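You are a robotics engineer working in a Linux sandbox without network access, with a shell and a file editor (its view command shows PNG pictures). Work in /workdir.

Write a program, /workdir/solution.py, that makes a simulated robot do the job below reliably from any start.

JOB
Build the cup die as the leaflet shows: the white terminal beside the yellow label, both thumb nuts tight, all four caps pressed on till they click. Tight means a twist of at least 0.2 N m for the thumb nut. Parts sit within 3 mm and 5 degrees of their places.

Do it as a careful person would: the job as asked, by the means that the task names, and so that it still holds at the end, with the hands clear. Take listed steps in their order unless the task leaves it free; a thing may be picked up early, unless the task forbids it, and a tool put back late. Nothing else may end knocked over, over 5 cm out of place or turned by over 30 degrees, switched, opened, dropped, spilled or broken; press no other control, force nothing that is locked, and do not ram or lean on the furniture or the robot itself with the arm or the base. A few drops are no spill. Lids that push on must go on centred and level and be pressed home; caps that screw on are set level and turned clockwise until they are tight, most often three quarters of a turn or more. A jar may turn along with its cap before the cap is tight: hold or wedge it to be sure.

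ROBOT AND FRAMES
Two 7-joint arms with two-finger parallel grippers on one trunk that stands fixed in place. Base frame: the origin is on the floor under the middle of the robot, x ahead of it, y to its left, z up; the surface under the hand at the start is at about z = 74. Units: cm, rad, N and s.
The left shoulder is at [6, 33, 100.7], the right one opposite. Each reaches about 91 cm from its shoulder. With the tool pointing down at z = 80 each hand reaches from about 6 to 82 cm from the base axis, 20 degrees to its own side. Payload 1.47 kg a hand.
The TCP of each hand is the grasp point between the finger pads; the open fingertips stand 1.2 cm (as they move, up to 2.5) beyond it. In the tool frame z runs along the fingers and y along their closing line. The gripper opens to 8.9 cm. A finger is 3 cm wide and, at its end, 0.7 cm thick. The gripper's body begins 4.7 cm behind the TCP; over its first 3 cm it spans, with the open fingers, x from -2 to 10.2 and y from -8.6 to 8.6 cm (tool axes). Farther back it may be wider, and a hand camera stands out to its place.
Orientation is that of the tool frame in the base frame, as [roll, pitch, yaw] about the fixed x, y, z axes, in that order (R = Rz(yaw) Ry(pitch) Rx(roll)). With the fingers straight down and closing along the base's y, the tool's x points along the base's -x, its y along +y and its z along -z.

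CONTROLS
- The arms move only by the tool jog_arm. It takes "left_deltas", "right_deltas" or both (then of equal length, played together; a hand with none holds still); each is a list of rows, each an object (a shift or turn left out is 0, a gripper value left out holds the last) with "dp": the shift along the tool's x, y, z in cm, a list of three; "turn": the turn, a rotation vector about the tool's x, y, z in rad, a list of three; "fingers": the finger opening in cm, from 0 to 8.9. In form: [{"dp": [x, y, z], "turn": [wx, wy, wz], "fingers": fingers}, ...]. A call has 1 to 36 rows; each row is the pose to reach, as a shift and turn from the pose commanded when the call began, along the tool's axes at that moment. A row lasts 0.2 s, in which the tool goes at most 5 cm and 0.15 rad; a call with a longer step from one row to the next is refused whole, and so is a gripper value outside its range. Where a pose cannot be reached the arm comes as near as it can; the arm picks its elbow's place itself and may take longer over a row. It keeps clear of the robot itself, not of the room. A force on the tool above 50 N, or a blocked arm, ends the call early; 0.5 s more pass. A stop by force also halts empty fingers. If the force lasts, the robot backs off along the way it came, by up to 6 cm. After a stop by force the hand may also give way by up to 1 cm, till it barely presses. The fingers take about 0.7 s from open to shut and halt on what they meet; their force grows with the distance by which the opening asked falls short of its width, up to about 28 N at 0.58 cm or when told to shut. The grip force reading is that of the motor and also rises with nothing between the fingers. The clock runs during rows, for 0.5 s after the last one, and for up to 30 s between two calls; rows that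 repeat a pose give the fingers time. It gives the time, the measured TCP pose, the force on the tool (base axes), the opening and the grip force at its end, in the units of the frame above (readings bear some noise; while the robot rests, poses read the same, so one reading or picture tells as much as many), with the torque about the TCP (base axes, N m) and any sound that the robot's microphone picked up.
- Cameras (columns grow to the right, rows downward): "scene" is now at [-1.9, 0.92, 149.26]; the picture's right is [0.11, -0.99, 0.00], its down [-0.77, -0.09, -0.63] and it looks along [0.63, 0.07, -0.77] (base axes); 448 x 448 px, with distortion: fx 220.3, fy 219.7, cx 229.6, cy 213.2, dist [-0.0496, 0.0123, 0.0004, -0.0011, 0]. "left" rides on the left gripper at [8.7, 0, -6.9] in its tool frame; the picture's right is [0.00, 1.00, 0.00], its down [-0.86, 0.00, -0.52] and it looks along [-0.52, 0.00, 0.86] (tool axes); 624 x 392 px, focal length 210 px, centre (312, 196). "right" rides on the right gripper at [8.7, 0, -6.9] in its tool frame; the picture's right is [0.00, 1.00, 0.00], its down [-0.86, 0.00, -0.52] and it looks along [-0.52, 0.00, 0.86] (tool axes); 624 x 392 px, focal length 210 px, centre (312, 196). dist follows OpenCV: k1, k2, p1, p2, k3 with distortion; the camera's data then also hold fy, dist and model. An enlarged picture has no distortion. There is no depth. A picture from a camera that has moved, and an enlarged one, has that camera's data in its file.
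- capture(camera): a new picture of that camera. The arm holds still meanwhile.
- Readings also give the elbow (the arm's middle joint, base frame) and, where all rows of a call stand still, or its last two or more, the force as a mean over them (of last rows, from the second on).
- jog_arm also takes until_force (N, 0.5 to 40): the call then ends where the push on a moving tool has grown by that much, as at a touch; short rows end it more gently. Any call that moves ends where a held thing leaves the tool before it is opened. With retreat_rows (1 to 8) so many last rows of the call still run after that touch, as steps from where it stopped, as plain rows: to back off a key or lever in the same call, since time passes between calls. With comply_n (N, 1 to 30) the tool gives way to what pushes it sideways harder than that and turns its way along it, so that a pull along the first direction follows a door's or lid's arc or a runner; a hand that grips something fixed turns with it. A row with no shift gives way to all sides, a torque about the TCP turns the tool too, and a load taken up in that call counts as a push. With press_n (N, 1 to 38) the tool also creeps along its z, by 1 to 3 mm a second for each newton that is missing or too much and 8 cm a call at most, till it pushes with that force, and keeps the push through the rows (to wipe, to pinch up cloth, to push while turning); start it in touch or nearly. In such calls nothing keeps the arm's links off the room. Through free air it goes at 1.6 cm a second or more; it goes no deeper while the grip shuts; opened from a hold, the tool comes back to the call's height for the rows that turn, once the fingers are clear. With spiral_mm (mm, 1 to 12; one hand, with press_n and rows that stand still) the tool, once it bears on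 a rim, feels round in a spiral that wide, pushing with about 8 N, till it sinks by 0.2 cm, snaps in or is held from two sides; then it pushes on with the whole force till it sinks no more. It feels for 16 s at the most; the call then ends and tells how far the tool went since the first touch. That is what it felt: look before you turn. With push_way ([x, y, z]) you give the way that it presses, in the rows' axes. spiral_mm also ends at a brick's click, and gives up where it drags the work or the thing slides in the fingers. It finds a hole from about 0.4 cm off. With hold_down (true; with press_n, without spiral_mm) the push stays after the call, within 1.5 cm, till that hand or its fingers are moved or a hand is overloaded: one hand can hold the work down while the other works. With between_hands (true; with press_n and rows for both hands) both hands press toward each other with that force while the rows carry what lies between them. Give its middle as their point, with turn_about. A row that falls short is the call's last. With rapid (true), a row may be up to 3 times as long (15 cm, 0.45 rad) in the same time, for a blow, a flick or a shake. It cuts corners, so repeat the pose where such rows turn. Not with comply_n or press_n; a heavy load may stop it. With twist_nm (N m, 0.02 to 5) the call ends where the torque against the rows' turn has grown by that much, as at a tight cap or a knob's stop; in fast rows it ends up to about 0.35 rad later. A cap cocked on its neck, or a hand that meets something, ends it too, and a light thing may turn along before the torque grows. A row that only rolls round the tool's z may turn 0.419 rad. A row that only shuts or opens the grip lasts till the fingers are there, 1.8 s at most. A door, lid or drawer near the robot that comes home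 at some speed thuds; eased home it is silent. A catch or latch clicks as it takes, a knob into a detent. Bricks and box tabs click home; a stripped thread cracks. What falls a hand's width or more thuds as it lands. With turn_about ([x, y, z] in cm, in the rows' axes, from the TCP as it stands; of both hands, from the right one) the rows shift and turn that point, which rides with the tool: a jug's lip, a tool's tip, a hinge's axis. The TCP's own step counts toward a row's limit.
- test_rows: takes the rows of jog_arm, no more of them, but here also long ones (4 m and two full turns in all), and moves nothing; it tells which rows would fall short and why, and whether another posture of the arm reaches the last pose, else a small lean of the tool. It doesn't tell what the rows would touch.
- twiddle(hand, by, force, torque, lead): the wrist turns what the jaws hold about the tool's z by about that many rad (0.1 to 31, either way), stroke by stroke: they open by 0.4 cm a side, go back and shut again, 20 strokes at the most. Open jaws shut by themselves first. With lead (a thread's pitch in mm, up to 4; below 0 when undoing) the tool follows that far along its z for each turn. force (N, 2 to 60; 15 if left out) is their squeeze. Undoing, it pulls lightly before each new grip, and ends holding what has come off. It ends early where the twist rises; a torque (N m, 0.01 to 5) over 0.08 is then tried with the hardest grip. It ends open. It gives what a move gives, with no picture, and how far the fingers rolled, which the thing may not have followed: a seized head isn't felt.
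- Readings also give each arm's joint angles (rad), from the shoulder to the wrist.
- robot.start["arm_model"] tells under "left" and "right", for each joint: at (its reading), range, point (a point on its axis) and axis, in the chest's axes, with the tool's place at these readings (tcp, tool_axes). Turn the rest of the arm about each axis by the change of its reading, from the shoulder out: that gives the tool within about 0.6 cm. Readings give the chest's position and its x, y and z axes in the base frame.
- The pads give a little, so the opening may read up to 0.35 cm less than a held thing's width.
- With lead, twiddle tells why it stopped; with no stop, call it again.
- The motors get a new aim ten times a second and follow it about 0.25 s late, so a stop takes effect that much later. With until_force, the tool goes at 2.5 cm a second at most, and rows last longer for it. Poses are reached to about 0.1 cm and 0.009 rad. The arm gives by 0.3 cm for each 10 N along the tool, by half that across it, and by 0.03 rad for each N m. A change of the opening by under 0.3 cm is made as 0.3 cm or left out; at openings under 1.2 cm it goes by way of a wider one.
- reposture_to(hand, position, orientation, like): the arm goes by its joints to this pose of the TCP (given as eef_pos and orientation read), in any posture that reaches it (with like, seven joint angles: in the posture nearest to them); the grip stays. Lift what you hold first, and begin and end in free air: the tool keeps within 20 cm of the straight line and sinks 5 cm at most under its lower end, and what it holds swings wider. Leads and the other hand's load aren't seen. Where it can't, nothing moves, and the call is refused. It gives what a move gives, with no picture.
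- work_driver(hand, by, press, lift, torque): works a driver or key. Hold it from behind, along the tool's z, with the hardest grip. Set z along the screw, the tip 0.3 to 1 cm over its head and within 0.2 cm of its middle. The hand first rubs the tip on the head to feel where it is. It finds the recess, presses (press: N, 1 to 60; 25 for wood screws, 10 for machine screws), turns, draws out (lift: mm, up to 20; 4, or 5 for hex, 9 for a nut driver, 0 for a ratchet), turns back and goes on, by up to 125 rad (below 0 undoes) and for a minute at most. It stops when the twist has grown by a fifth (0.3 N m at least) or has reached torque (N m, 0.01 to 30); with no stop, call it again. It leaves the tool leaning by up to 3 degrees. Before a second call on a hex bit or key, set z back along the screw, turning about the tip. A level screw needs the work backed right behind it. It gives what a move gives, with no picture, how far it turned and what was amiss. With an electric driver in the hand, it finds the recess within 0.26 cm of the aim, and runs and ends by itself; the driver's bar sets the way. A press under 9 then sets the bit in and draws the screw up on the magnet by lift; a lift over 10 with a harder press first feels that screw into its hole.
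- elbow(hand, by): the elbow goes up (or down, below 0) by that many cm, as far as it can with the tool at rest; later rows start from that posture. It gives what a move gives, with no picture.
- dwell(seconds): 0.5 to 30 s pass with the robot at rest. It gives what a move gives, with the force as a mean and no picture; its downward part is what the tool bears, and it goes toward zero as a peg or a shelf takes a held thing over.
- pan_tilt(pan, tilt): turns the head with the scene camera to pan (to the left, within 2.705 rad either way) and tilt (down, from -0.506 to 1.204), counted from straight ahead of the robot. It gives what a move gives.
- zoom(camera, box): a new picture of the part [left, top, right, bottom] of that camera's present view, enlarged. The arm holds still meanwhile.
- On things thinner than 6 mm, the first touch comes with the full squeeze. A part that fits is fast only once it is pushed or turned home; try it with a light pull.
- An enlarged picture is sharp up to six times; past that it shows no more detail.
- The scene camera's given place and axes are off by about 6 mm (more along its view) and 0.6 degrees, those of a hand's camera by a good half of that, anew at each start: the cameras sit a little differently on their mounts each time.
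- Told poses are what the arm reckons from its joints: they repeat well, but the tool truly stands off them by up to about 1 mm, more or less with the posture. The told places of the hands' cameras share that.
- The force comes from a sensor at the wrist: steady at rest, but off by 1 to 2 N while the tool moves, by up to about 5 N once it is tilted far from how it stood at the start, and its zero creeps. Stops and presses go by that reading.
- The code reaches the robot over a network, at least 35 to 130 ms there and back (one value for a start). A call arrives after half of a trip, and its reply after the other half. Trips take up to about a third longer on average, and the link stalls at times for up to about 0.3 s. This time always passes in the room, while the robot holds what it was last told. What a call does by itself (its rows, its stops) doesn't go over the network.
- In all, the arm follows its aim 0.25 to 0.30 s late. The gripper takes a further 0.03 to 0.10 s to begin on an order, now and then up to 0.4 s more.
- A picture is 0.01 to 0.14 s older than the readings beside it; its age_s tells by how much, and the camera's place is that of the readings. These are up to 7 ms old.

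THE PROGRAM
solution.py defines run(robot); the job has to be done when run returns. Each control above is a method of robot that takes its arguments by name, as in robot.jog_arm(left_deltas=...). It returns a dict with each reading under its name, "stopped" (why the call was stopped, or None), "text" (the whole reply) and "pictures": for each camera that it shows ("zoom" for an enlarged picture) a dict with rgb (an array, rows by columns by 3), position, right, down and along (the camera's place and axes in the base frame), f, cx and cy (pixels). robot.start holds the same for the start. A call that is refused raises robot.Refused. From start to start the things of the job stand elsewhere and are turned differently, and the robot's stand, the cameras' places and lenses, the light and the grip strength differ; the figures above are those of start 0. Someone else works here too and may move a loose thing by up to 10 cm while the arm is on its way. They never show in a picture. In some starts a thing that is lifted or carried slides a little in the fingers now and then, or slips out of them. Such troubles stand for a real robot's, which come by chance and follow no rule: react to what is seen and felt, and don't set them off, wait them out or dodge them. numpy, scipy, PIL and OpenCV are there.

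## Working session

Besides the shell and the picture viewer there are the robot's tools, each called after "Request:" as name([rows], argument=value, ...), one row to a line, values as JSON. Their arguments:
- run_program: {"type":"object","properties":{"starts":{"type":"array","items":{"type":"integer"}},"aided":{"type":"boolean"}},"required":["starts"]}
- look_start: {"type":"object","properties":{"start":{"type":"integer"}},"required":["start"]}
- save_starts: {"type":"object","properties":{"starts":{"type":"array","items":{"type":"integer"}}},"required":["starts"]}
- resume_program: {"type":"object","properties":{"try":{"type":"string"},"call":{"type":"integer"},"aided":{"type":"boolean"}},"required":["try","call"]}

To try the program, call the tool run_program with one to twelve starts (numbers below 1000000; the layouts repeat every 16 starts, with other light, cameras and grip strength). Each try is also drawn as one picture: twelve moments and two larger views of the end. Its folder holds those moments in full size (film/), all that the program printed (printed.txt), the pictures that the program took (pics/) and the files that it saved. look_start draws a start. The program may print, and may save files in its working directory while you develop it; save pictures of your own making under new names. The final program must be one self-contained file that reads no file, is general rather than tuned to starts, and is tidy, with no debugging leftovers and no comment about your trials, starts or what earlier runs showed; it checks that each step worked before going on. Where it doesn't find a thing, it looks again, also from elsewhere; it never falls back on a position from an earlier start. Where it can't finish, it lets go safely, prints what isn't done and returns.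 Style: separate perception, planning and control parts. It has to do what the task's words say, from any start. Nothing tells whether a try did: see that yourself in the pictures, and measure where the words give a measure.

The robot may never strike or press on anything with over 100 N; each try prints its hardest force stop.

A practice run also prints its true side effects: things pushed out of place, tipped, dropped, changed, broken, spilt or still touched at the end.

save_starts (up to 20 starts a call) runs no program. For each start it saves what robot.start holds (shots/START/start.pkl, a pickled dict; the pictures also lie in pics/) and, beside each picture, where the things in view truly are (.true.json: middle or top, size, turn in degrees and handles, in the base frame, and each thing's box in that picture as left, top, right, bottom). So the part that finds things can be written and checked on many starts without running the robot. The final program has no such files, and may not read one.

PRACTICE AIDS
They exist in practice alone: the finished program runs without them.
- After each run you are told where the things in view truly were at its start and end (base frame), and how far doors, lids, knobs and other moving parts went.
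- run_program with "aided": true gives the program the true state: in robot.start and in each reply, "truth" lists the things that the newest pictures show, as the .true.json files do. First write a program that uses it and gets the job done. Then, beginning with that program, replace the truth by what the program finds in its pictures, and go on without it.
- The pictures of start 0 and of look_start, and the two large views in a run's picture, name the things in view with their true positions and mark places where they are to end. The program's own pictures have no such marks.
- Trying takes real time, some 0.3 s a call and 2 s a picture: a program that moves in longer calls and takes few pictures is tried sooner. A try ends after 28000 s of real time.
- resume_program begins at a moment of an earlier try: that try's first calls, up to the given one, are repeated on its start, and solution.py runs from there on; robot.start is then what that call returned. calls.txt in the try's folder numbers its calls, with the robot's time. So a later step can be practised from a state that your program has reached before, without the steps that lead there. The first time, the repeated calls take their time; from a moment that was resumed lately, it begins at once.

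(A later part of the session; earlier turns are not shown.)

View /workdir/v/m.jpg

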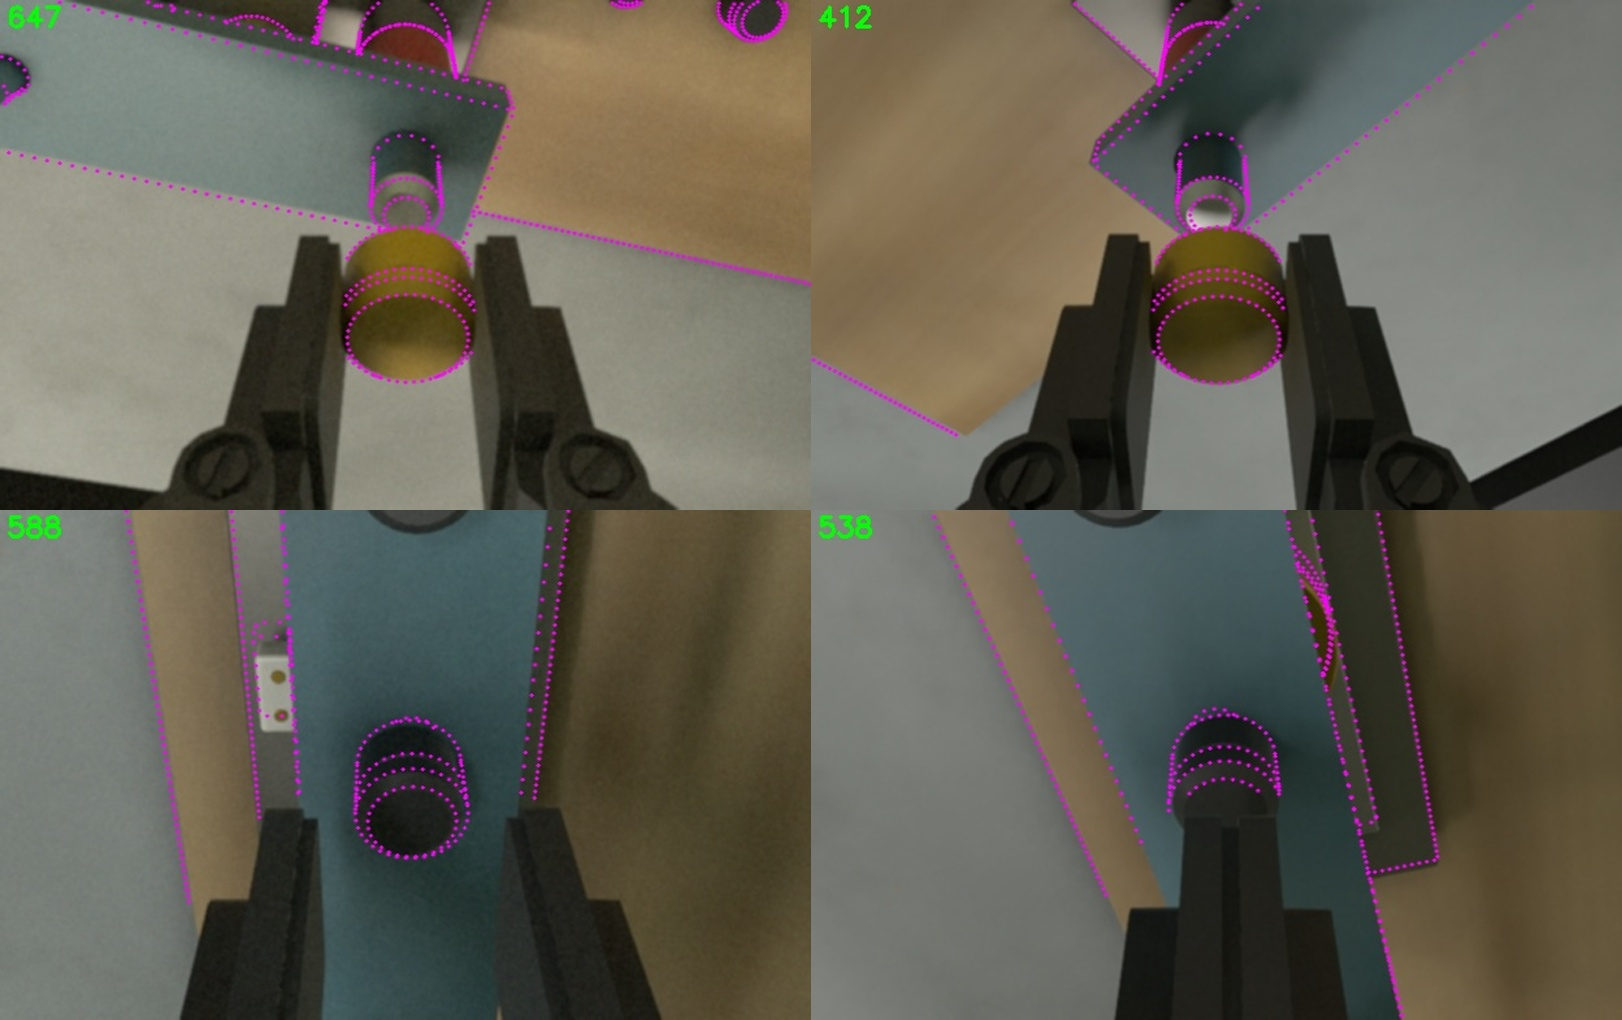

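```bash
cd /workdir && ls && wc -l src/*.py && cat mk.py && cat hooks.py
```

```text
Kleft.pkl
b1.py
b2.py
coll.py
dev.py
dev0.py
dims.py
dims2.py
dims3.py
e1.py
e2.py
e3.py
e4.py
ed.py
hooks.py
kin0.py
kin1.py
lay.py
lg.sh
mk.py
mont.py
off.py
ortho.py
pics
runs
seg.sh
shots
solution.py
src
src_old1
src_old2
src_old3
src_old4
start0
t0.py
t1.py
t10.py
t11.py
t12.py
t13.py
t14.py
t15.py
t16.py
t17.py
t2.py
t3.py
t4.py
t5.py
t6.py
t7.py
t8.py
t9.py
v
   114 src/a_geom.py
   173 src/b_shape.py
   182 src/c_parts.py
   343 src/d_view.py
   264 src/e_world.py
    59 src/f_kin.py
   323 src/g_plan.py
   173 src/h_hand.py
   484 src/i_job.py
  2115 total
"""mk.py [resume_checkpoint|-] [body.py] [keep] -> writes the dev solution.py (a frozen copy of src + hooks)"""
import sys,glob,os
ck=sys.argv[1] if len(sys.argv)>1 and sys.argv[1]!='-' else None
body=sys.argv[2] if len(sys.argv)>2 and sys.argv[2]!='-' else None
src='\n\n'.join(open(f).read().strip('\n')+'\n' for f in sorted(glob.glob('/workdir/src/*.py')))
out='import os\nos.environ["OMP_NUM_THREADS"]="1"\n'+src+'\nKEEP=%r\nCHAOS=%s\n'%(len(sys.argv)>3,os.environ.get('CHAOS',0))+open('/workdir/hooks.py').read()+(open(body).read() if body else '\nbody=None\n')
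out+='\ndef run(robot): dev_run(robot,%r,body)\n'%(ck and glob.glob('/workdir/runs/'+ck.split('/')[0]+'*')[0]+'/ck/%03d.pkl'%int(ck.split('/')[1]))
open('/workdir/solution.py','w').write(out)
# dev only: logging, overlays, checkpoints. exec'd after src/*.py
import pickle, sys, time, os, glob, re, traceback, builtins
LOG=open('log.txt','a',buffering=1)
np.set_printoptions(precision=2,suppress=True,linewidth=200)
T0=time.time(); CAP=9000
def log(*a): builtins.print(re.sub(r'\[ +','[',re.sub(r'(?<=\S) +',' ',' '.join(str(x) for x in a))),file=LOG)
def print(*a): log('PRINT',*a)
KINDS={k.name:k for k in list(globals().values()) if isinstance(k,Kind)}
DEV=dict(n=0,view=None,job=None,truth={})
def draw(v,things,screens=(),scale=1.0,col=(255,0,255)):
    im=cv2.resize((255*(v.rgb[...,::-1]/255)**.75).astype('u1'),None,fx=scale,fy=scale,interpolation=cv2.INTER_CUBIC)
    for t in things:
        px,sc=v.project(t.centre)
        if not v.holds(px,-t.kind.shape.radius*sc): continue
        P,Tn,ok=t.kind.shape.outline(place(inverse(t.pose),origin(v.frame))[None]); P=apply(t.pose,P[0][ok[0]]); P=P[v.clear(P,[s for s in screens if s is not t])]
        uv=v.project(P)[0]
        for u in uv[v.holds(uv,0)]: cv2.circle(im,tuple(int(x) for x in ((u+.5)*scale-.5)*16),14,col,-1,cv2.LINE_AA,4)
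    return im
def flush():
    if DEV['view'] is None: return
    n,v,extra=DEV['view']; DEV['view']=None; W=DEV['job'].world
    os.makedirs('o',exist_ok=True); im=draw(v,W.things,W.screens())
    cv2.putText(im,str(n),(5,20),0,.7,(0,255,0),2); cv2.imwrite('o/%03d.jpg'%n,im)
class Proxy:
    def __init__(s,r): s.r=r; s.start=r.start; s.Refused=r.Refused; s.note(r.start)
    def note(s,rep):
        tr=rep.get('truth')
        if tr: DEV['truth']=tr['things'] if isinstance(tr,dict) else tr
    def __getattr__(s,name):
        def call(**k):
            flush(); DEV['n']+=1
            if time.time()-T0>CAP: raise SystemExit('time cap')
            rep=getattr(s.r,name)(**k); s.note(rep)
            h=k.get('hand') or k.get('camera') or ('left' if 'left_deltas' in k else 'right')
            rows=k.get(h+'_deltas'); opt={a:b for a,b in k.items() if a not in('hand','camera','box','position','orientation','like','push_way') and not a.endswith('_deltas')}
            if 'heard' in rep['text'] and 'heard' not in rep: log('NO HEARD KEY',list(rep))
            if name=='zoom' or DEV.get('quiet'): return rep
            line='%d %s%s'%(DEV['n'],h[0].upper(),'' if name=='jog_arm' else ' '+name[:7])+(' %dr'%len(rows) if rows else '')+(' f%.1f'%rows[-1]['fingers'] if rows and 'fingers' in rows[-1] else '')+''.join(' %s=%s'%(a[:6],round(b,2)) for a,b in opt.items())
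            if h+'_eef_pos' in rep:
                line+=' p%s F%s w%.2f'%(np.array(rep[h+'_eef_pos']),np.round(rep[h+'_force'],1),rep[h+'_gripper_width'])
                if abs(rep[h+'_joint angles'][2])>.8: line+=' j3=%.1f'%rep[h+'_joint angles'][2]
                if rep['stopped']: line+=' STOP '+re.sub(r'stopped in row| \(\w+ hand\)|; the commanded pose.*','',str(rep['stopped'])).replace('the force on the tool changed by as much as was asked','touch')
                rest=[l for l in rep['text'].split('\n') if l.strip() and not re.match(r'(time|left.|right.|chest|head pan|truth|stopped|moved|done|stops so)',l)]
                rest+=[l for l in rep['text'].split('\n') if re.match(r'(left|right) (?!joints allow)',l)]
                if rest: line+=' | '+' / '.join(rest)[:400]
                line=re.sub(r'\[ +','[',re.sub(' +',' ',line))
            log(line); return rep
        return call
_picture=Hand.picture
def picture(self,point,span):
    before=self.tool; v=_picture(self,point,span); DEV['view']=(DEV['n'],v,None); d=inverse(before)@v.tool
    if norm(origin(d))>.12 or norm(turn_of(d))>.008: log('   tool off',origin(d),(turn_of(d)*1000).round(0))
    if os.environ.get('KEEP') or KEEP: keep('o/%03d.pkl'%DEV['n'],dict(job=DEV['job'],view=v,hand=self))
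    return v
Hand.picture=picture
def terr(kind,frame):
    c=place(frame,kind.shape.centre); tr=[x for x in DEV['truth'] if x['name']==kind.name and norm(c-x['centre'])<2]
    return ' err%s'%(c-tr[0]['centre']) if tr else ''
def wrapm(cls,name,after):
    f=getattr(cls,name)
    def g(self,*a,**k):
        t=time.time(); r=f(self,*a,**k); after(self,r,time.time()-t,*a,**k); return r
    setattr(cls,name,g)
def wrapf(name,after):
    f=globals()[name]
    def g(*a,**k):
        t=time.time(); r=f(*a,**k); after(r,time.time()-t,*a,**k); return r
    globals()[name]=g
def caller(d=3): return sys._getframe(d).f_code.co_name
def lh(T):
    l,h=lean_and_heading(T); return 'p%s head %.0f tilt %.0f'%(origin(T),h/DEG,np.arcsin(T[2,0])/DEG)
def a_locate(r,dt,thing,views,spread,screens=(),axes=np.eye(3)):
    c=caller()
    if c in('refine','calibrate','sight_held','polish','<listcomp>'): DEV['share']=r[1]; return
    log('   locate[%s] %s share %.2f d%s turn%s%s'%(c,thing.kind.name,r[1],(place(r[0],thing.kind.shape.centre)-thing.centre)@axes,(turn_of(r[0]@inverse(thing.pose))@axes/DEG).round(1),terr(thing.kind,r[0])))
wrapf('locate',a_locate)
wrapm(World,'refine',lambda s,r,dt,t,v: caller()!='best_match' and (caller()!='review' or r<.5) and log('   refine %s merit %.2f at %s lean %.1f%s'%(t.kind.name,r,t.centre,angle_between(t.pose[:3,2],Z)/DEG,terr(t.kind,t.pose))))
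wrapm(World,'search',lambda s,r,dt,kind,*a,**k: log('   search %s %s %.1fs'%(kind.name,r and '%s lean %.0f%s'%(r.centre,angle_between(r.pose[:3,2],Z)/DEG,terr(kind,r.pose)),dt)))
wrapf('calibrate',lambda r,dt,lens,base,*a: log('   calibrate %.2f'%r,origin(base.pose),origin(lens.error)))
wrapf('plan_pick',lambda r,dt,hands,w,t,*a: log('   plan_pick %s %.1fs'%(r and '%s cost %.1f direct %s %s hold %s'%(r.hand.side,r.cost,r.direct,lh(r.tool),origin(inverse(r.tool)@t.pose)),dt)))
wrapf('plan_put',lambda r,dt,h,*a: log('   plan_put %s c%.1f %.1fs'%(r[0] is not None and lh(r[0]@inverse(h.hold)),r[1],dt)))
wrapm(Job,'sight_held',lambda s,r,dt,h,v,g: log('   held %.2f d%s turn%s%s'%(DEV['share'],place(r,h.held.kind.shape.centre)-place(g,h.held.kind.shape.centre),(turn_of(r@inverse(g))/DEG).round(1),terr(h.held.kind,h.tool@h.hold))))
class P(pickle.Pickler):
    def persistent_id(s,o):
        if isinstance(o,Kind): return ('kind',o.name) if o.name in KINDS else ('gripper',2*float(o.shape.boxes[4][0][1]))
        if isinstance(o,Proxy): return ('robot',0)
        if isinstance(o,type) and o.__name__ in MINE: return ('class',o.__name__)
    def reducer_override(s,o):
        if isinstance(o,View):
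            return (object.__new__,(View,),{k:((v[:2,:2] if any(o is h.first_view for h in DEV['job'].hands) else v).astype('f2') if k in('rgb',) else v) for k,v in o.__dict__.items() if k not in('slopes','edge_gaps','shades','tones')})
        return NotImplemented
MINE={k for k,v in list(globals().items()) if isinstance(v,type) and v.__module__==Job.__module__}
def _setstate(s,d): s.__dict__.update(d); s.rgb=s.rgb.astype('f4'); s.tones=16*np.sqrt(s.rgb+10)
View.__setstate__=_setstate
def keep(path,obj):
    os.makedirs(os.path.dirname(path),exist_ok=True)
    rep=[(h,h.reply) for h in DEV['job'].hands]
    for h,r in rep: h.reply={k:v for k,v in r.items() if k not in('pictures','truth','arm_model')}
    with open(path,'wb') as f: P(f).dump(obj)
def restore(path,robot=None):
    class U(pickle.Unpickler):
        def persistent_load(s,i): return KINDS[i[1]] if i[0]=='kind' else gripper(round(i[1],1)) if i[0]=='gripper' else robot if i[0]=='robot' else globals()[i[1]]
    return U(open(path,'rb')).load()
def mend(job):
    job.world.__dict__.pop('area',None); return job
def checkpoint(name):
    flush(); log('=== %s (checkpoint %d, real %.0fs)'%(name,DEV['n'],time.time()-T0)); keep('ck/%03d.pkl'%DEV['n'],DEV['job'])
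_do=Job.do
def do(self,step):
    if step.done: return
    if DEV.pop('pending',False): raise Mishap('resumed')
    checkpoint(step.name); return _do(self,step)
Job.do=do
_survey=Job.survey
Job.survey=lambda s: None if DEV.get('resumed') else _survey(s)
_persist=Job.persist
def persist(self,name,action,remedy=None):
    def loud(f):
        def g():
            try: f()
            except Mishap as m:
                DEV.setdefault('mishaps',[]).append('%s@%d: %s'%(name,DEV['n'],m)); self.mishap=True; checkpoint('MISHAP %s: %s'%(name,m)); self.mishap=False
                if len(DEV['mishaps'])>=MAXM: raise SystemExit
                raise
        return f and g
    return _persist(self,name,loud(action),loud(remedy))
Job.persist=persist
MAXM=40
_move=Hand.move
def move(self,path,fingers=None):
    rnd=DEV.setdefault('rnd',np.random.default_rng(int(time.time()*1000)%2**31))
    step=[s for s in DEV['job'].steps if not s.done][:1]; key=step and step[0].name
    if self.held and len(path)>9 and DEV.setdefault('drops',{}).get(key,0)<1 and rnd.random()<CHAOS*(1 if self.held.kind.round else 1.4):
        DEV['drops'][key]=1; k=int(rnd.integers(2,len(path)-1)); log('CHAOS drop',key,'row',k,'of',len(path),'at',place(path[k]@self.hold,self.held.kind.shape.centre))
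        part=np.r_[path,path[-1:],path[-1:]][:k+3]
        if len(part)>36: self.follow(part[:20]); part=part[20:]
        steps=inverse(self.tool)@part; rows=[{"dp":s.tolist(),"turn":t.tolist()} for s,t in zip(origin(steps),turn_of(steps))]
        for r in rows[-3:]: r['fingers']=self.width+.9
        self.reply=self.call("jog_arm",**{self.side+"_deltas":rows}); self.resync(); self.grip(0); self.resync(); self.parked=False
        raise Mishap('chaos')
    return _move(self,path,fingers)
Hand.move=move
wrapm(World,'review',lambda s,r,dt,v: log('   review missing',[k.name for k in s.missing()],'%.0fs'%dt))
wrapm(Scout,'scrutinise',lambda s,r,dt,t: log('   scrutinise',t.kind.name,r,'%.0fs'%dt))
wrapf('plan_drag',lambda r,dt,*a: log('   plan_drag',*r))
wrapm(World,'sight_part',lambda s,r,dt,step,v: log('   part',r is not None and origin(inverse(s.seat(step))@r)))
def dev_run(robot,resume=None,body=None):
    robot=Proxy(robot)
    if resume:
        DEV['n']=int(os.path.basename(resume)[:-4]); job=restore(resume,robot)
        fresh=leaflet(); DEV['resumed']=True; job.__dict__.setdefault('sweeps',1)
        job.world.__dict__.setdefault('misses',[]); mend(job); DEV['pending']=getattr(job,'mishap',any(h.held for h in job.hands))
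        for a in job.steps: a.__dict__.setdefault('done',a.part is not None)
        for a,b in zip(job.steps,fresh): a.__dict__.update({k:v for k,v in b.__dict__.items() if k in('x','z','guide','entry','fit') or k not in a.__dict__})
    else: job=Job(robot)
    DEV['job']=job
    try: (body or Job.build)(job)
    except BaseException as e:
        log(traceback.format_exc()); builtins.print('EXC',repr(e)[:200])
    checkpoint('end'); builtins.print('done',sum(s.done for s in job.steps),'real %.0f'%(time.time()-T0),len(DEV.get('mishaps',[])),'mishaps')
```

```bash
cd /workdir && cat src/a_geom.py src/b_shape.py src/c_parts.py
```

```text
"""Builds the cup die from its twenty loose parts, in the order of the leaflet.

Perception matches edge models of the parts to the hand cameras' pictures, planning picks
grasps and paths over a height map of what was seen, and control moves the hands by feel.
Lengths are in cm, angles in rad and forces in N. A pose is a 4 x 4 matrix.
"""

from dataclasses import dataclass, field, replace
from functools import cached_property, lru_cache

import cv2
import numpy as np
from scipy.optimize import linprog
from scipy.spatial.transform import Rotation

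# ======================================================================================
# Geometry
# ======================================================================================

X, Y, Z = np.eye(3)
DEG = np.pi / 180


def pose(position=(0, 0, 0), turn=(0, 0, 0)):
    """Pose(s) from position(s) and rotation vector(s)."""
    position, turn = np.broadcast_arrays(np.asarray(position, float), np.asarray(turn, float))
    out = np.zeros(position.shape[:-1] + (4, 4))
    matrices = Rotation.from_rotvec(turn.reshape(-1, 3).copy()).as_matrix()
    out[..., :3, :3] = matrices.reshape(position.shape + (3,))
    out[..., :3, 3] = position
    out[..., 3, 3] = 1
    return out


def pose_from_axes(position, axes):
    return pose(position, Rotation.from_matrix(np.transpose(axes)).as_rotvec())


def spin(axis, angle):
    return pose(turn=np.multiply.outer(angle, axis))


def inverse(frame):
    return np.linalg.inv(frame)


def rotate(frame, vectors):
    return np.asarray(vectors) @ np.swapaxes(frame[..., :3, :3], -1, -2)


def apply(frame, points):
    """Points (M x 3) of one or many frames, in the frames' parent."""
    return rotate(frame, points) + frame[..., None, :3, 3]


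def place(frame, point):
    """One point of one or many frames, in the frames' parent."""
    return apply(frame, [point])[..., 0, :]


def origin(frame):
    return frame[..., :3, 3]


def raised(frame, height):
    return pose(np.multiply.outer(height, Z)) @ frame


def turn_of(frame):
    matrices = frame[..., :3, :3]
    return Rotation.from_matrix(matrices.reshape(-1, 3, 3)).as_rotvec().reshape(matrices.shape[:-1])


def norm(vectors):
    return np.linalg.norm(vectors, axis=-1)


def unit(vectors):
    return vectors / np.maximum(norm(vectors), 1e-9)[..., None]


def wrap(angle):
    return (angle + np.pi) % (2 * np.pi) - np.pi


def grid(*axes):
    return np.stack(np.meshgrid(*axes, indexing="ij"), -1).reshape(-1, len(axes))


def around(count):
    return np.arange(count) * 2 * np.pi / count


def angle_between(one, other):
    return np.arctan2(norm(np.cross(one, other)), np.sum(one * other, -1))


def swing(start, end):
    """Rotation vector of the shortest turn that takes one direction to another."""
    return unit(np.cross(start, end)) * angle_between(start, end)[..., None]


def tool_pose(position, heading, tilt=0.0):
    """A hand pointing down, its camera looking toward `heading`; tilt > 0 raises the camera."""
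    return pose(position) @ spin(Z, heading) @ spin(Y, np.pi + np.asarray(tilt))


def lean_and_heading(tool):
    """Splits a tool's orientation into a lean (rotation vector) from straight down and a heading."""
    lean = swing(-Z, tool[..., :3, 2])
    upright = pose(turn=-lean) @ tool
    return lean, np.arctan2(-upright[..., 0, 1], upright[..., 1, 1])


class Shape:
    """A rigid thing: edges that show in pictures, and solids that hide edges or stand in the way."""

    def __init__(self, pitch=0.2):
        self.pitch = pitch
        self.points = np.zeros((0, 3))
        self.tangents = np.zeros((0, 3))
        self.depths = np.zeros(0)       # how far an edge lies down a bore
        self.boxes = []                 # (low corner, high corner)
        self.drums = []                 # (x, low z, its radius, high z, its radius)
        self.bores = []                 # (x, radius)

    def _add(self, points, tangents, depth=0.0):
        self.points = np.r_[self.points, points]
        self.tangents = np.r_[self.tangents, np.broadcast_to(tangents, points.shape)]
        self.depths = np.r_[self.depths, np.full(len(points), depth)]
        return self

    def _shares(self, length, least):
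        count = max(least, int(length / self.pitch))
        return (np.arange(count) + 0.5) / count

    def line(self, start, end):
        way = np.subtract(end, start)
        return self._add(start + np.outer(self._shares(norm(way), 1), way), unit(way))

    def circle(self, radius, z, x=0.0, depth=0.0):
        angles = 2 * np.pi * self._shares(2 * np.pi * radius, 16)
        cos, sin, zero = np.cos(angles), np.sin(angles), 0 * angles
        return self._add(np.c_[x + radius * cos, radius * sin, z + zero], np.c_[-sin, cos, zero], depth)

    def rectangle(self, low, high, z):
        corners = [(low[0], low[1], z), (high[0], low[1], z), (high[0], high[1], z), (low[0], high[1], z)]
        for i in range(4):
            self.line(corners[i - 1], corners[i])
        return self

    def box(self, one, other):
        low, high = np.minimum(one, other), np.maximum(one, other)
        self.boxes.append((low, high))
        for x, y in grid((low[0], high[0]), (low[1], high[1])):
            self.line((x, y, low[2]), (x, y, high[2]))
        return self.rectangle(low, high, low[2]).rectangle(low, high, high[2])

    def lathe(self, *profile, at=(0.0,)):
        """Turned bodies at these x, from (radius, z) pairs listed from the bottom up."""
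        for x in at:
            for radius, z in profile:
                self.circle(radius, z, x)
            self.drums += [(x, z0, r0, z1, r1) for (r0, z0), (r1, z1) in zip(profile, profile[1:]) if z1 > z0]
        return self

    def bore(self, radius, top, chamfer=0.0, at=(0.0,), bottom=None):
        """Upright holes at these x that open at the height `top` (and `bottom`)."""
        for x in at:
            self.bores.append((x, radius + chamfer))
            self.circle(radius + chamfer, top, x)
            if chamfer:
                self.circle(radius, top - chamfer, x, chamfer)
            if bottom is not None:
                self.circle(radius, bottom, x)
        return self

    def join(self, other, x, z):
        """Adds another shape at this x and height."""
        shift = np.array([x, 0, z])
        self.points = np.r_[self.points, other.points + shift]
        self.tangents = np.r_[self.tangents, other.tangents]
        self.depths = np.r_[self.depths, other.depths]
        self.boxes += [(low + shift, high + shift) for low, high in other.boxes]
        self.drums += [(at + x, z0 + z, r0, z1 + z, r1) for at, z0, r0, z1, r1 in other.drums]
        return self

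    @cached_property
    def low(self):
        return self.points.min(0)

    @cached_property
    def high(self):
        return self.points.max(0)

    @cached_property
    def centre(self):
        return (self.low + self.high) / 2

    @cached_property
    def radius(self):
        return norm(self.points - self.centre).max()

    def radii(self, heights):
        """The radius of a turned body at these heights."""
        return np.max([np.interp(heights, (z0, z1), (r0, r1), 0, 0) for _, z0, r0, z1, r1 in self.drums], 0)

    @cached_property
    def lying(self):
        """The angle from upright at which a turned body lies on its side."""
        angles = np.arange(78, 103) * DEG
        return angles[rotate(spin(Y, angles), self.points - self.centre)[..., 2].min(1).argmax()]

    @lru_cache(maxsize=256)
    def skin(self, pitch):
        """Points on all faces, at most `pitch` apart."""
        def span(start, end):
            return np.linspace(start, end, int(abs(end - start) / pitch) + 2)

        faces = []
        for low, high in self.boxes:
            faces += [grid(*[(low[i], high[i]) if i == axis else span(low[i], high[i]) for i in range(3)])
                      for axis in range(3)]
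        for x, z0, r0, z1, r1 in self.drums:
            rims = [(np.interp(z, (z0, z1), (r0, r1)), z) for z in span(z0, z1)]
            rims += [(r, z0) for r in span(0, r0)] + [(r, z1) for r in span(0, r1)]
            for r, z in rims:
                angles = around(int(2 * np.pi * r / pitch) + 1)
                faces.append(np.c_[x + r * np.cos(angles), r * np.sin(angles), z + 0 * angles])
        return np.concatenate(faces)

    @cached_property
    def paint(self):
        """A few dozen points that show the body's colour from any side."""
        points = self.skin(self.radius / 15)
        for x, radius in self.bores:
            points = points[norm(points[:, :2] - (x, 0)) > radius + 0.1]
        points = points[np.random.default_rng(0).permutation(len(points))[:40]]
        return self.centre + 0.9 * (points - self.centre)

    def outline(self, eyes, stride=1):
        """Edge points, their tangents and whether they show, for N eye places in the shape's frame."""
        points = [np.broadcast_to(self.points[::stride], (len(eyes),) + self.points[::stride].shape)]
        tangents = [np.broadcast_to(self.tangents[::stride], points[0].shape)]
        valid = [np.ones(points[0].shape[:2], bool)]
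        for x, z0, r0, z1, r1 in self.drums:
            shares = self._shares((z1 - z0) / stride, int(z1 - z0 > 0.3))[None, :, None]
            offset = eyes[:, :2] - (x, 0)
            cosine = (r0 + (r1 - r0) * (eyes[:, 2] - z0) / (z1 - z0)) / np.maximum(norm(offset), 1e-6)
            for side in (-1, 1):
                angle = np.arctan2(offset[:, 1], offset[:, 0]) + side * np.arccos(np.clip(cosine, -1, 1))
                outward = np.c_[np.cos(angle), np.sin(angle), 0 * angle][:, None]
                way = (r1 - r0) * outward + (z1 - z0) * Z
                points.append((x, 0, z0) + r0 * outward + shares * way)
                tangents.append(np.broadcast_to(unit(way), points[-1].shape))
                valid.append(np.broadcast_to(np.abs(cosine[:, None]) < 1, points[-1].shape[:2]))
        points, tangents, valid = (np.concatenate(item, 1) for item in (points, tangents, valid))
        mouths = points.copy()
        mouths[:, :len(self.depths[::stride]), 2] += self.depths[::stride]
        return points, tangents, valid & ~self.hides(mouths, eyes[:, None])

    def hides(self, points, eye, margin=-0.008):
        """Whether a solid, grown by `margin`, lies between each point and the eye."""
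        ray = eye - points
        (px, py, pz), (rx, ry, rz) = np.moveaxis(points, -1, 0), np.moveaxis(np.where(ray == 0, 1e-9, ray), -1, 0)

        def through(start, way, low, high, enter=0.0, leave=1.0):
            one, other = (low - margin - start) / way, (high + margin - start) / way
            return np.maximum(enter, np.minimum(one, other)), np.minimum(leave, np.maximum(one, other))

        hidden = np.zeros(px.shape, bool)
        for low, high in self.boxes:
            span = through(px, rx, low[0], high[0], *through(py, ry, low[1], high[1]))
            hidden |= np.less(*through(pz, rz, low[2], high[2], *span))
        for x, z0, r0, z1, r1 in self.drums:
            enter, leave = through(pz, rz, z0, z1)
            slope = (r1 - r0) / (z1 - z0)
            radius, growth = r0 + margin + slope * (pz - z0), slope * rz
            a = rx ** 2 + ry ** 2 - growth ** 2
            b = (px - x) * rx + py * ry - radius * growth
            c = (px - x) ** 2 + py ** 2 - radius ** 2
            closest = np.clip(-b / np.maximum(a, 1e-6), enter, leave)
            inside = [(a * t + 2 * b) * t + c < 0 for t in (enter, leave, closest)]
            hidden |= (enter < leave) & (inside[0] | inside[1] | inside[2])
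        return hidden


# ======================================================================================
# The things of the job. Each stands on its own z = 0 (the die base: its top face), and its
# x runs along the die, so that the yellow label and the white terminal lie toward -y.
# ======================================================================================

STUDS, NESTS, BUSHES = (-7.9, 7.9), (-2.9, 2.9), (-12.4, 12.4)
THREAD, PITCH = 0.75, 0.125     # how far a nut is screwed on, and how far in one turn
HOME = 0.28                     # how far above its place a part may seem to be


@dataclass(eq=False)
class Kind:
    name: str
    shape: Shape
    colour: str
    width: float = 0.0              # between the fingers
    levels: tuple = ()              # heights on the part at which the fingertips may end
    round: bool = False
    reversible: bool = False        # it may lie end for end
    two_faced: bool = False         # it may lie upside down
    upright: float = 0.8            # cosine of the most that the hand may lean when it puts the part in
    mark: tuple = None              # a colour, and patches of which one shows it; tells ends and kinds apart


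@dataclass(eq=False)
class Thing:
    kind: Kind
    pose: np.ndarray
    loose: bool = False
    vetted: bool = False            # seen closely from all sides since it came to rest

    @property
    def centre(self):
        return place(self.pose, self.kind.shape.centre)

    @property
    def flipped(self):
        return self.pose @ pose(2 * self.kind.shape.centre[2] * Z, np.pi * Y)

    def face_up(self):
        """Of two faces that are alike, takes the upper one as the top."""
        if self.kind.two_faced and self.pose[2, 2] < 0:
            self.pose = self.flipped


def symmetries(kind):
    """Turns of a thing after which it is as good as before."""
    return spin(Z, around(24 if kind.round else 2 if kind.reversible else 1))


def plate(length, width, thickness, *holes):
    shape = Shape(0.3).box((-length / 2, -width / 2, 0), (length / 2, width / 2, thickness))
    for radius, places in holes:
        shape.bore(radius, thickness, at=places, bottom=0)
    return shape


def turned(*profile):
    return Shape(0.15).lathe(*profile)


def patch(low, high, z):
    return grid(np.linspace(low[0], high[0], 6), np.linspace(low[1], high[1], 2), [z])


def dot(z):
    return patch((-0.1, -0.1), (0.1, 0.1), z)


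TRAY = Kind("tray", plate(80, 32, 1.2), "wood")
LEAFLET = Kind("leaflet", plate(42, 29.7, 0.1), "white")
HOLDER = Kind("pillar holder", turned((1.7, 0), (1.7, 3)).bore(0.97, 3), "wood", round=True)
BASE = Kind("die base",
            Shape(0.25).box((-14.93, -4.39, -1.6), (14.93, 4.39, 0)).rectangle((-8.5, -4.27), (0.5, -2.96), 0)
            .lathe((0.4, 0), (0.4, 5.65), (0.3, 5.75), at=STUDS)
            .lathe((1.6, 0), (1.6, 3), at=BUSHES).bore(0.83, 3, 0.15, at=BUSHES),
            "steel", mark=("pale yellow", patch((-8, -4), (0, -3.2), 0)))
INSULATOR = Kind("insulating plate", plate(18.8, 5.18, 0.8, (0.46, STUDS)),
                 "brown", 5.18, (0.2, 0.4), reversible=True, two_faced=True)
HEATER = Kind("heater plate",
              plate(18.8, 5.18, 1.2, (0.46, STUDS), (0.95, NESTS)).box((4.2, -3.8, 0.2), (6.6, -2.6, 1.06)),
              "black", 5.18, (0.25, 0.6), mark=("white", patch((4.5, -3.5), (6.3, -2.9), 1.06)))
CAVITY = Kind("cavity block", plate(18.8, 5.18, 2.2, (0.46, STUDS)).bore(2.12, 2.2, at=NESTS),
              "steel", 5.18, (0.5, 1.0, 1.7), reversible=True)
PUNCH_PLATE = Kind("punch plate", plate(29, 4.2, 1.2, (0.84, BUSHES), (0.48, NESTS)),
                   "teal", 4.2, (0.25, 0.65), reversible=True, two_faced=True)
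PLUG = Kind("ejector plug", turned((0.76, 0), (0.9, 0.15), (0.9, 1.85), (0.76, 2)),
            "brass", 1.8, (1.35, 0.8), round=True, two_faced=True)
NUT = Kind("thumb nut",
           turned((0.75, 0), (0.75, 0.5), (1.31, 0.5), (1.29, 1.6)).bore(0.42, 1.6, 0.07, bottom=0),
           "brass", 2.65, (0.55,), round=True, upright=0.999, mark=("dark", dot(1.55), dot(0.05)))
PUNCH = Kind("cup punch",
             turned((1.27, 0), (2, 1.35), (1.65, 1.35), (1.65, 4.65), (1.5, 4.8), (0.4, 4.8), (0.4, 6.8), (0.22, 7.1)),
             "steel", 3.3, (2.6, 3.2), round=True)
RING = Kind("draw ring", turned((2.5, 0), (2.5, 0.95), (2.45, 1)).bore(1.72, 1, 0.06, bottom=0),
            "brass", 5.0, (0.25, 0.55), round=True, two_faced=True)
PILLAR = Kind("guide pillar", turned((0.65, 0), (0.8, 0.15), (0.8, 10.7), (0.5, 11)).circle(0.8, 2.7),
              "steel", 1.6, (7.5, 6.0), round=True, mark=("dark", np.r_[dot(0.6), dot(1.6)]))
SPRING = Kind("rubber spring", turned((1.6, 0), (1.6, 4.6)).bore(0.87, 4.6, bottom=0),
              "red", 3.2, (2.0, 3.0, 1.0), round=True, two_faced=True)
PILLAR_CAP = Kind("pillar cap", turned((1.25, 0), (1.25, 1.2), (1.25, 1.42), (1.05, 1.62)).circle(0.84, 0),
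                  "yellow", 2.5, (0.4, 0.9), round=True, mark=("yellow", dot(1.62)))
PUNCH_CAP = Kind("punch cap", turned((0.9, 0), (0.9, 1), (0.9, 1.42), (0.7, 1.62)).circle(0.44, 0),
                 "black", 1.8, (0.4, 0.9), round=True)

# The loose parts, those that are easiest to tell first.
STOCK = {PUNCH_PLATE: 1, HEATER: 1, INSULATOR: 1, CAVITY: 1, SPRING: 2, RING: 2, PUNCH: 2, NUT: 2,
         PILLAR_CAP: 2, PLUG: 2, PUNCH_CAP: 2, PILLAR: 2}


@dataclass(eq=False)
class Step:
    """One part of the leaflet: its place on the base, and what guides it in from which height."""
    kind: Kind
    x: float
    z: float
    guide: Kind
    entry: float
    fit: str = "sliding"    # or "tight", "screwed" or "snapped"
    part: Thing = None      # once it is on the die
    clicked: bool = False
    done: bool = False

    @property
    def name(self):
        return self.kind.name if not self.x else f"{'left' if self.x < 0 else 'right'} {self.kind.name}"

    @property
    def depth(self):
        return self.entry - self.z

    @property
    def rest(self):
        """How far from home the part comes to rest before it is screwed or pressed."""
        return {"screwed": THREAD, "snapped": 0.15}.get(self.fit, 0.0)

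    @property
    def slack(self):
        """How far from home it may be when the fingers let go of it."""
        return self.depth - 0.35 if self.fit == "tight" else self.rest + HOME


def leaflet():
    table = [(INSULATOR, [0], 0.0, BASE, 5.75),
             (HEATER, [0], 0.8, BASE, 5.75),
             (PLUG, NESTS, 0.8, HEATER, 2.0, "tight"),
             (CAVITY, [0], 2.0, BASE, 5.75),
             (NUT, STUDS, 4.2, BASE, 5.75, "screwed"),
             (PUNCH, NESTS, 2.82, CAVITY, 4.2),
             (RING, NESTS, 4.2, PUNCH, 7.62),
             (PILLAR, BUSHES, 0.0, BASE, 3.0),
             (SPRING, BUSHES, 3.0, PILLAR, 11.0),
             (PUNCH_PLATE, [0], 7.6, BASE, 11.0),
             (PILLAR_CAP, BUSHES, 9.8, PILLAR, 11.0, "snapped"),
             (PUNCH_CAP, NESTS, 8.9, PUNCH, 9.92, "snapped")]
    return [Step(kind, x, *rest) for kind, places, *rest in table for x in places]


CAMERA_MOUNT = pose_from_axes((8.7, 0, -6.95), [(0, 1, 0), (-0.856, 0, -0.517), (-0.517, 0, 0.856)])


def fingertip(width):
    """How far the fingertips stand beyond the TCP at this opening."""
    return np.sqrt(5.5 ** 2 - (width / 2 - 0.9) ** 2) - 3


@lru_cache(maxsize=128)
def gripper(width, whole=False):
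    """What the hand's camera sees of the gripper, or the whole hand up to the wrist; in the tool's frame."""
    shape, half, tip = Shape(9), width / 2, fingertip(width)
    for side in (-1, 1):
        shape.box((-1.5, side * half, tip - 1.1), (1.5, side * (half + 0.7), tip))
        shape.box((-1.5, side * half, tip - 4.1), (1.5, side * (half + 1.35), tip - 1.1))
        shape.box((-1.5, side * half, -7), (1.5, side * (half + 1.8), tip - 3.9))
        shape.box((-1.5, side * half, -8), (1.5, side * (5.5 + 0.75 * half), -4.2))
    shape.box((-2.2, -5.2, -8), (2.9, 5.2, -4.7))
    if whole:
        shape.box((-6, -5.2, -12), (3.8, 5.2, -8)).box((3.8, -2.2, -12), (10.7, 2.2, -6.2))
        shape.lathe((5.5, -30), (5, -12))
    return Kind("gripper", shape, "black")
```

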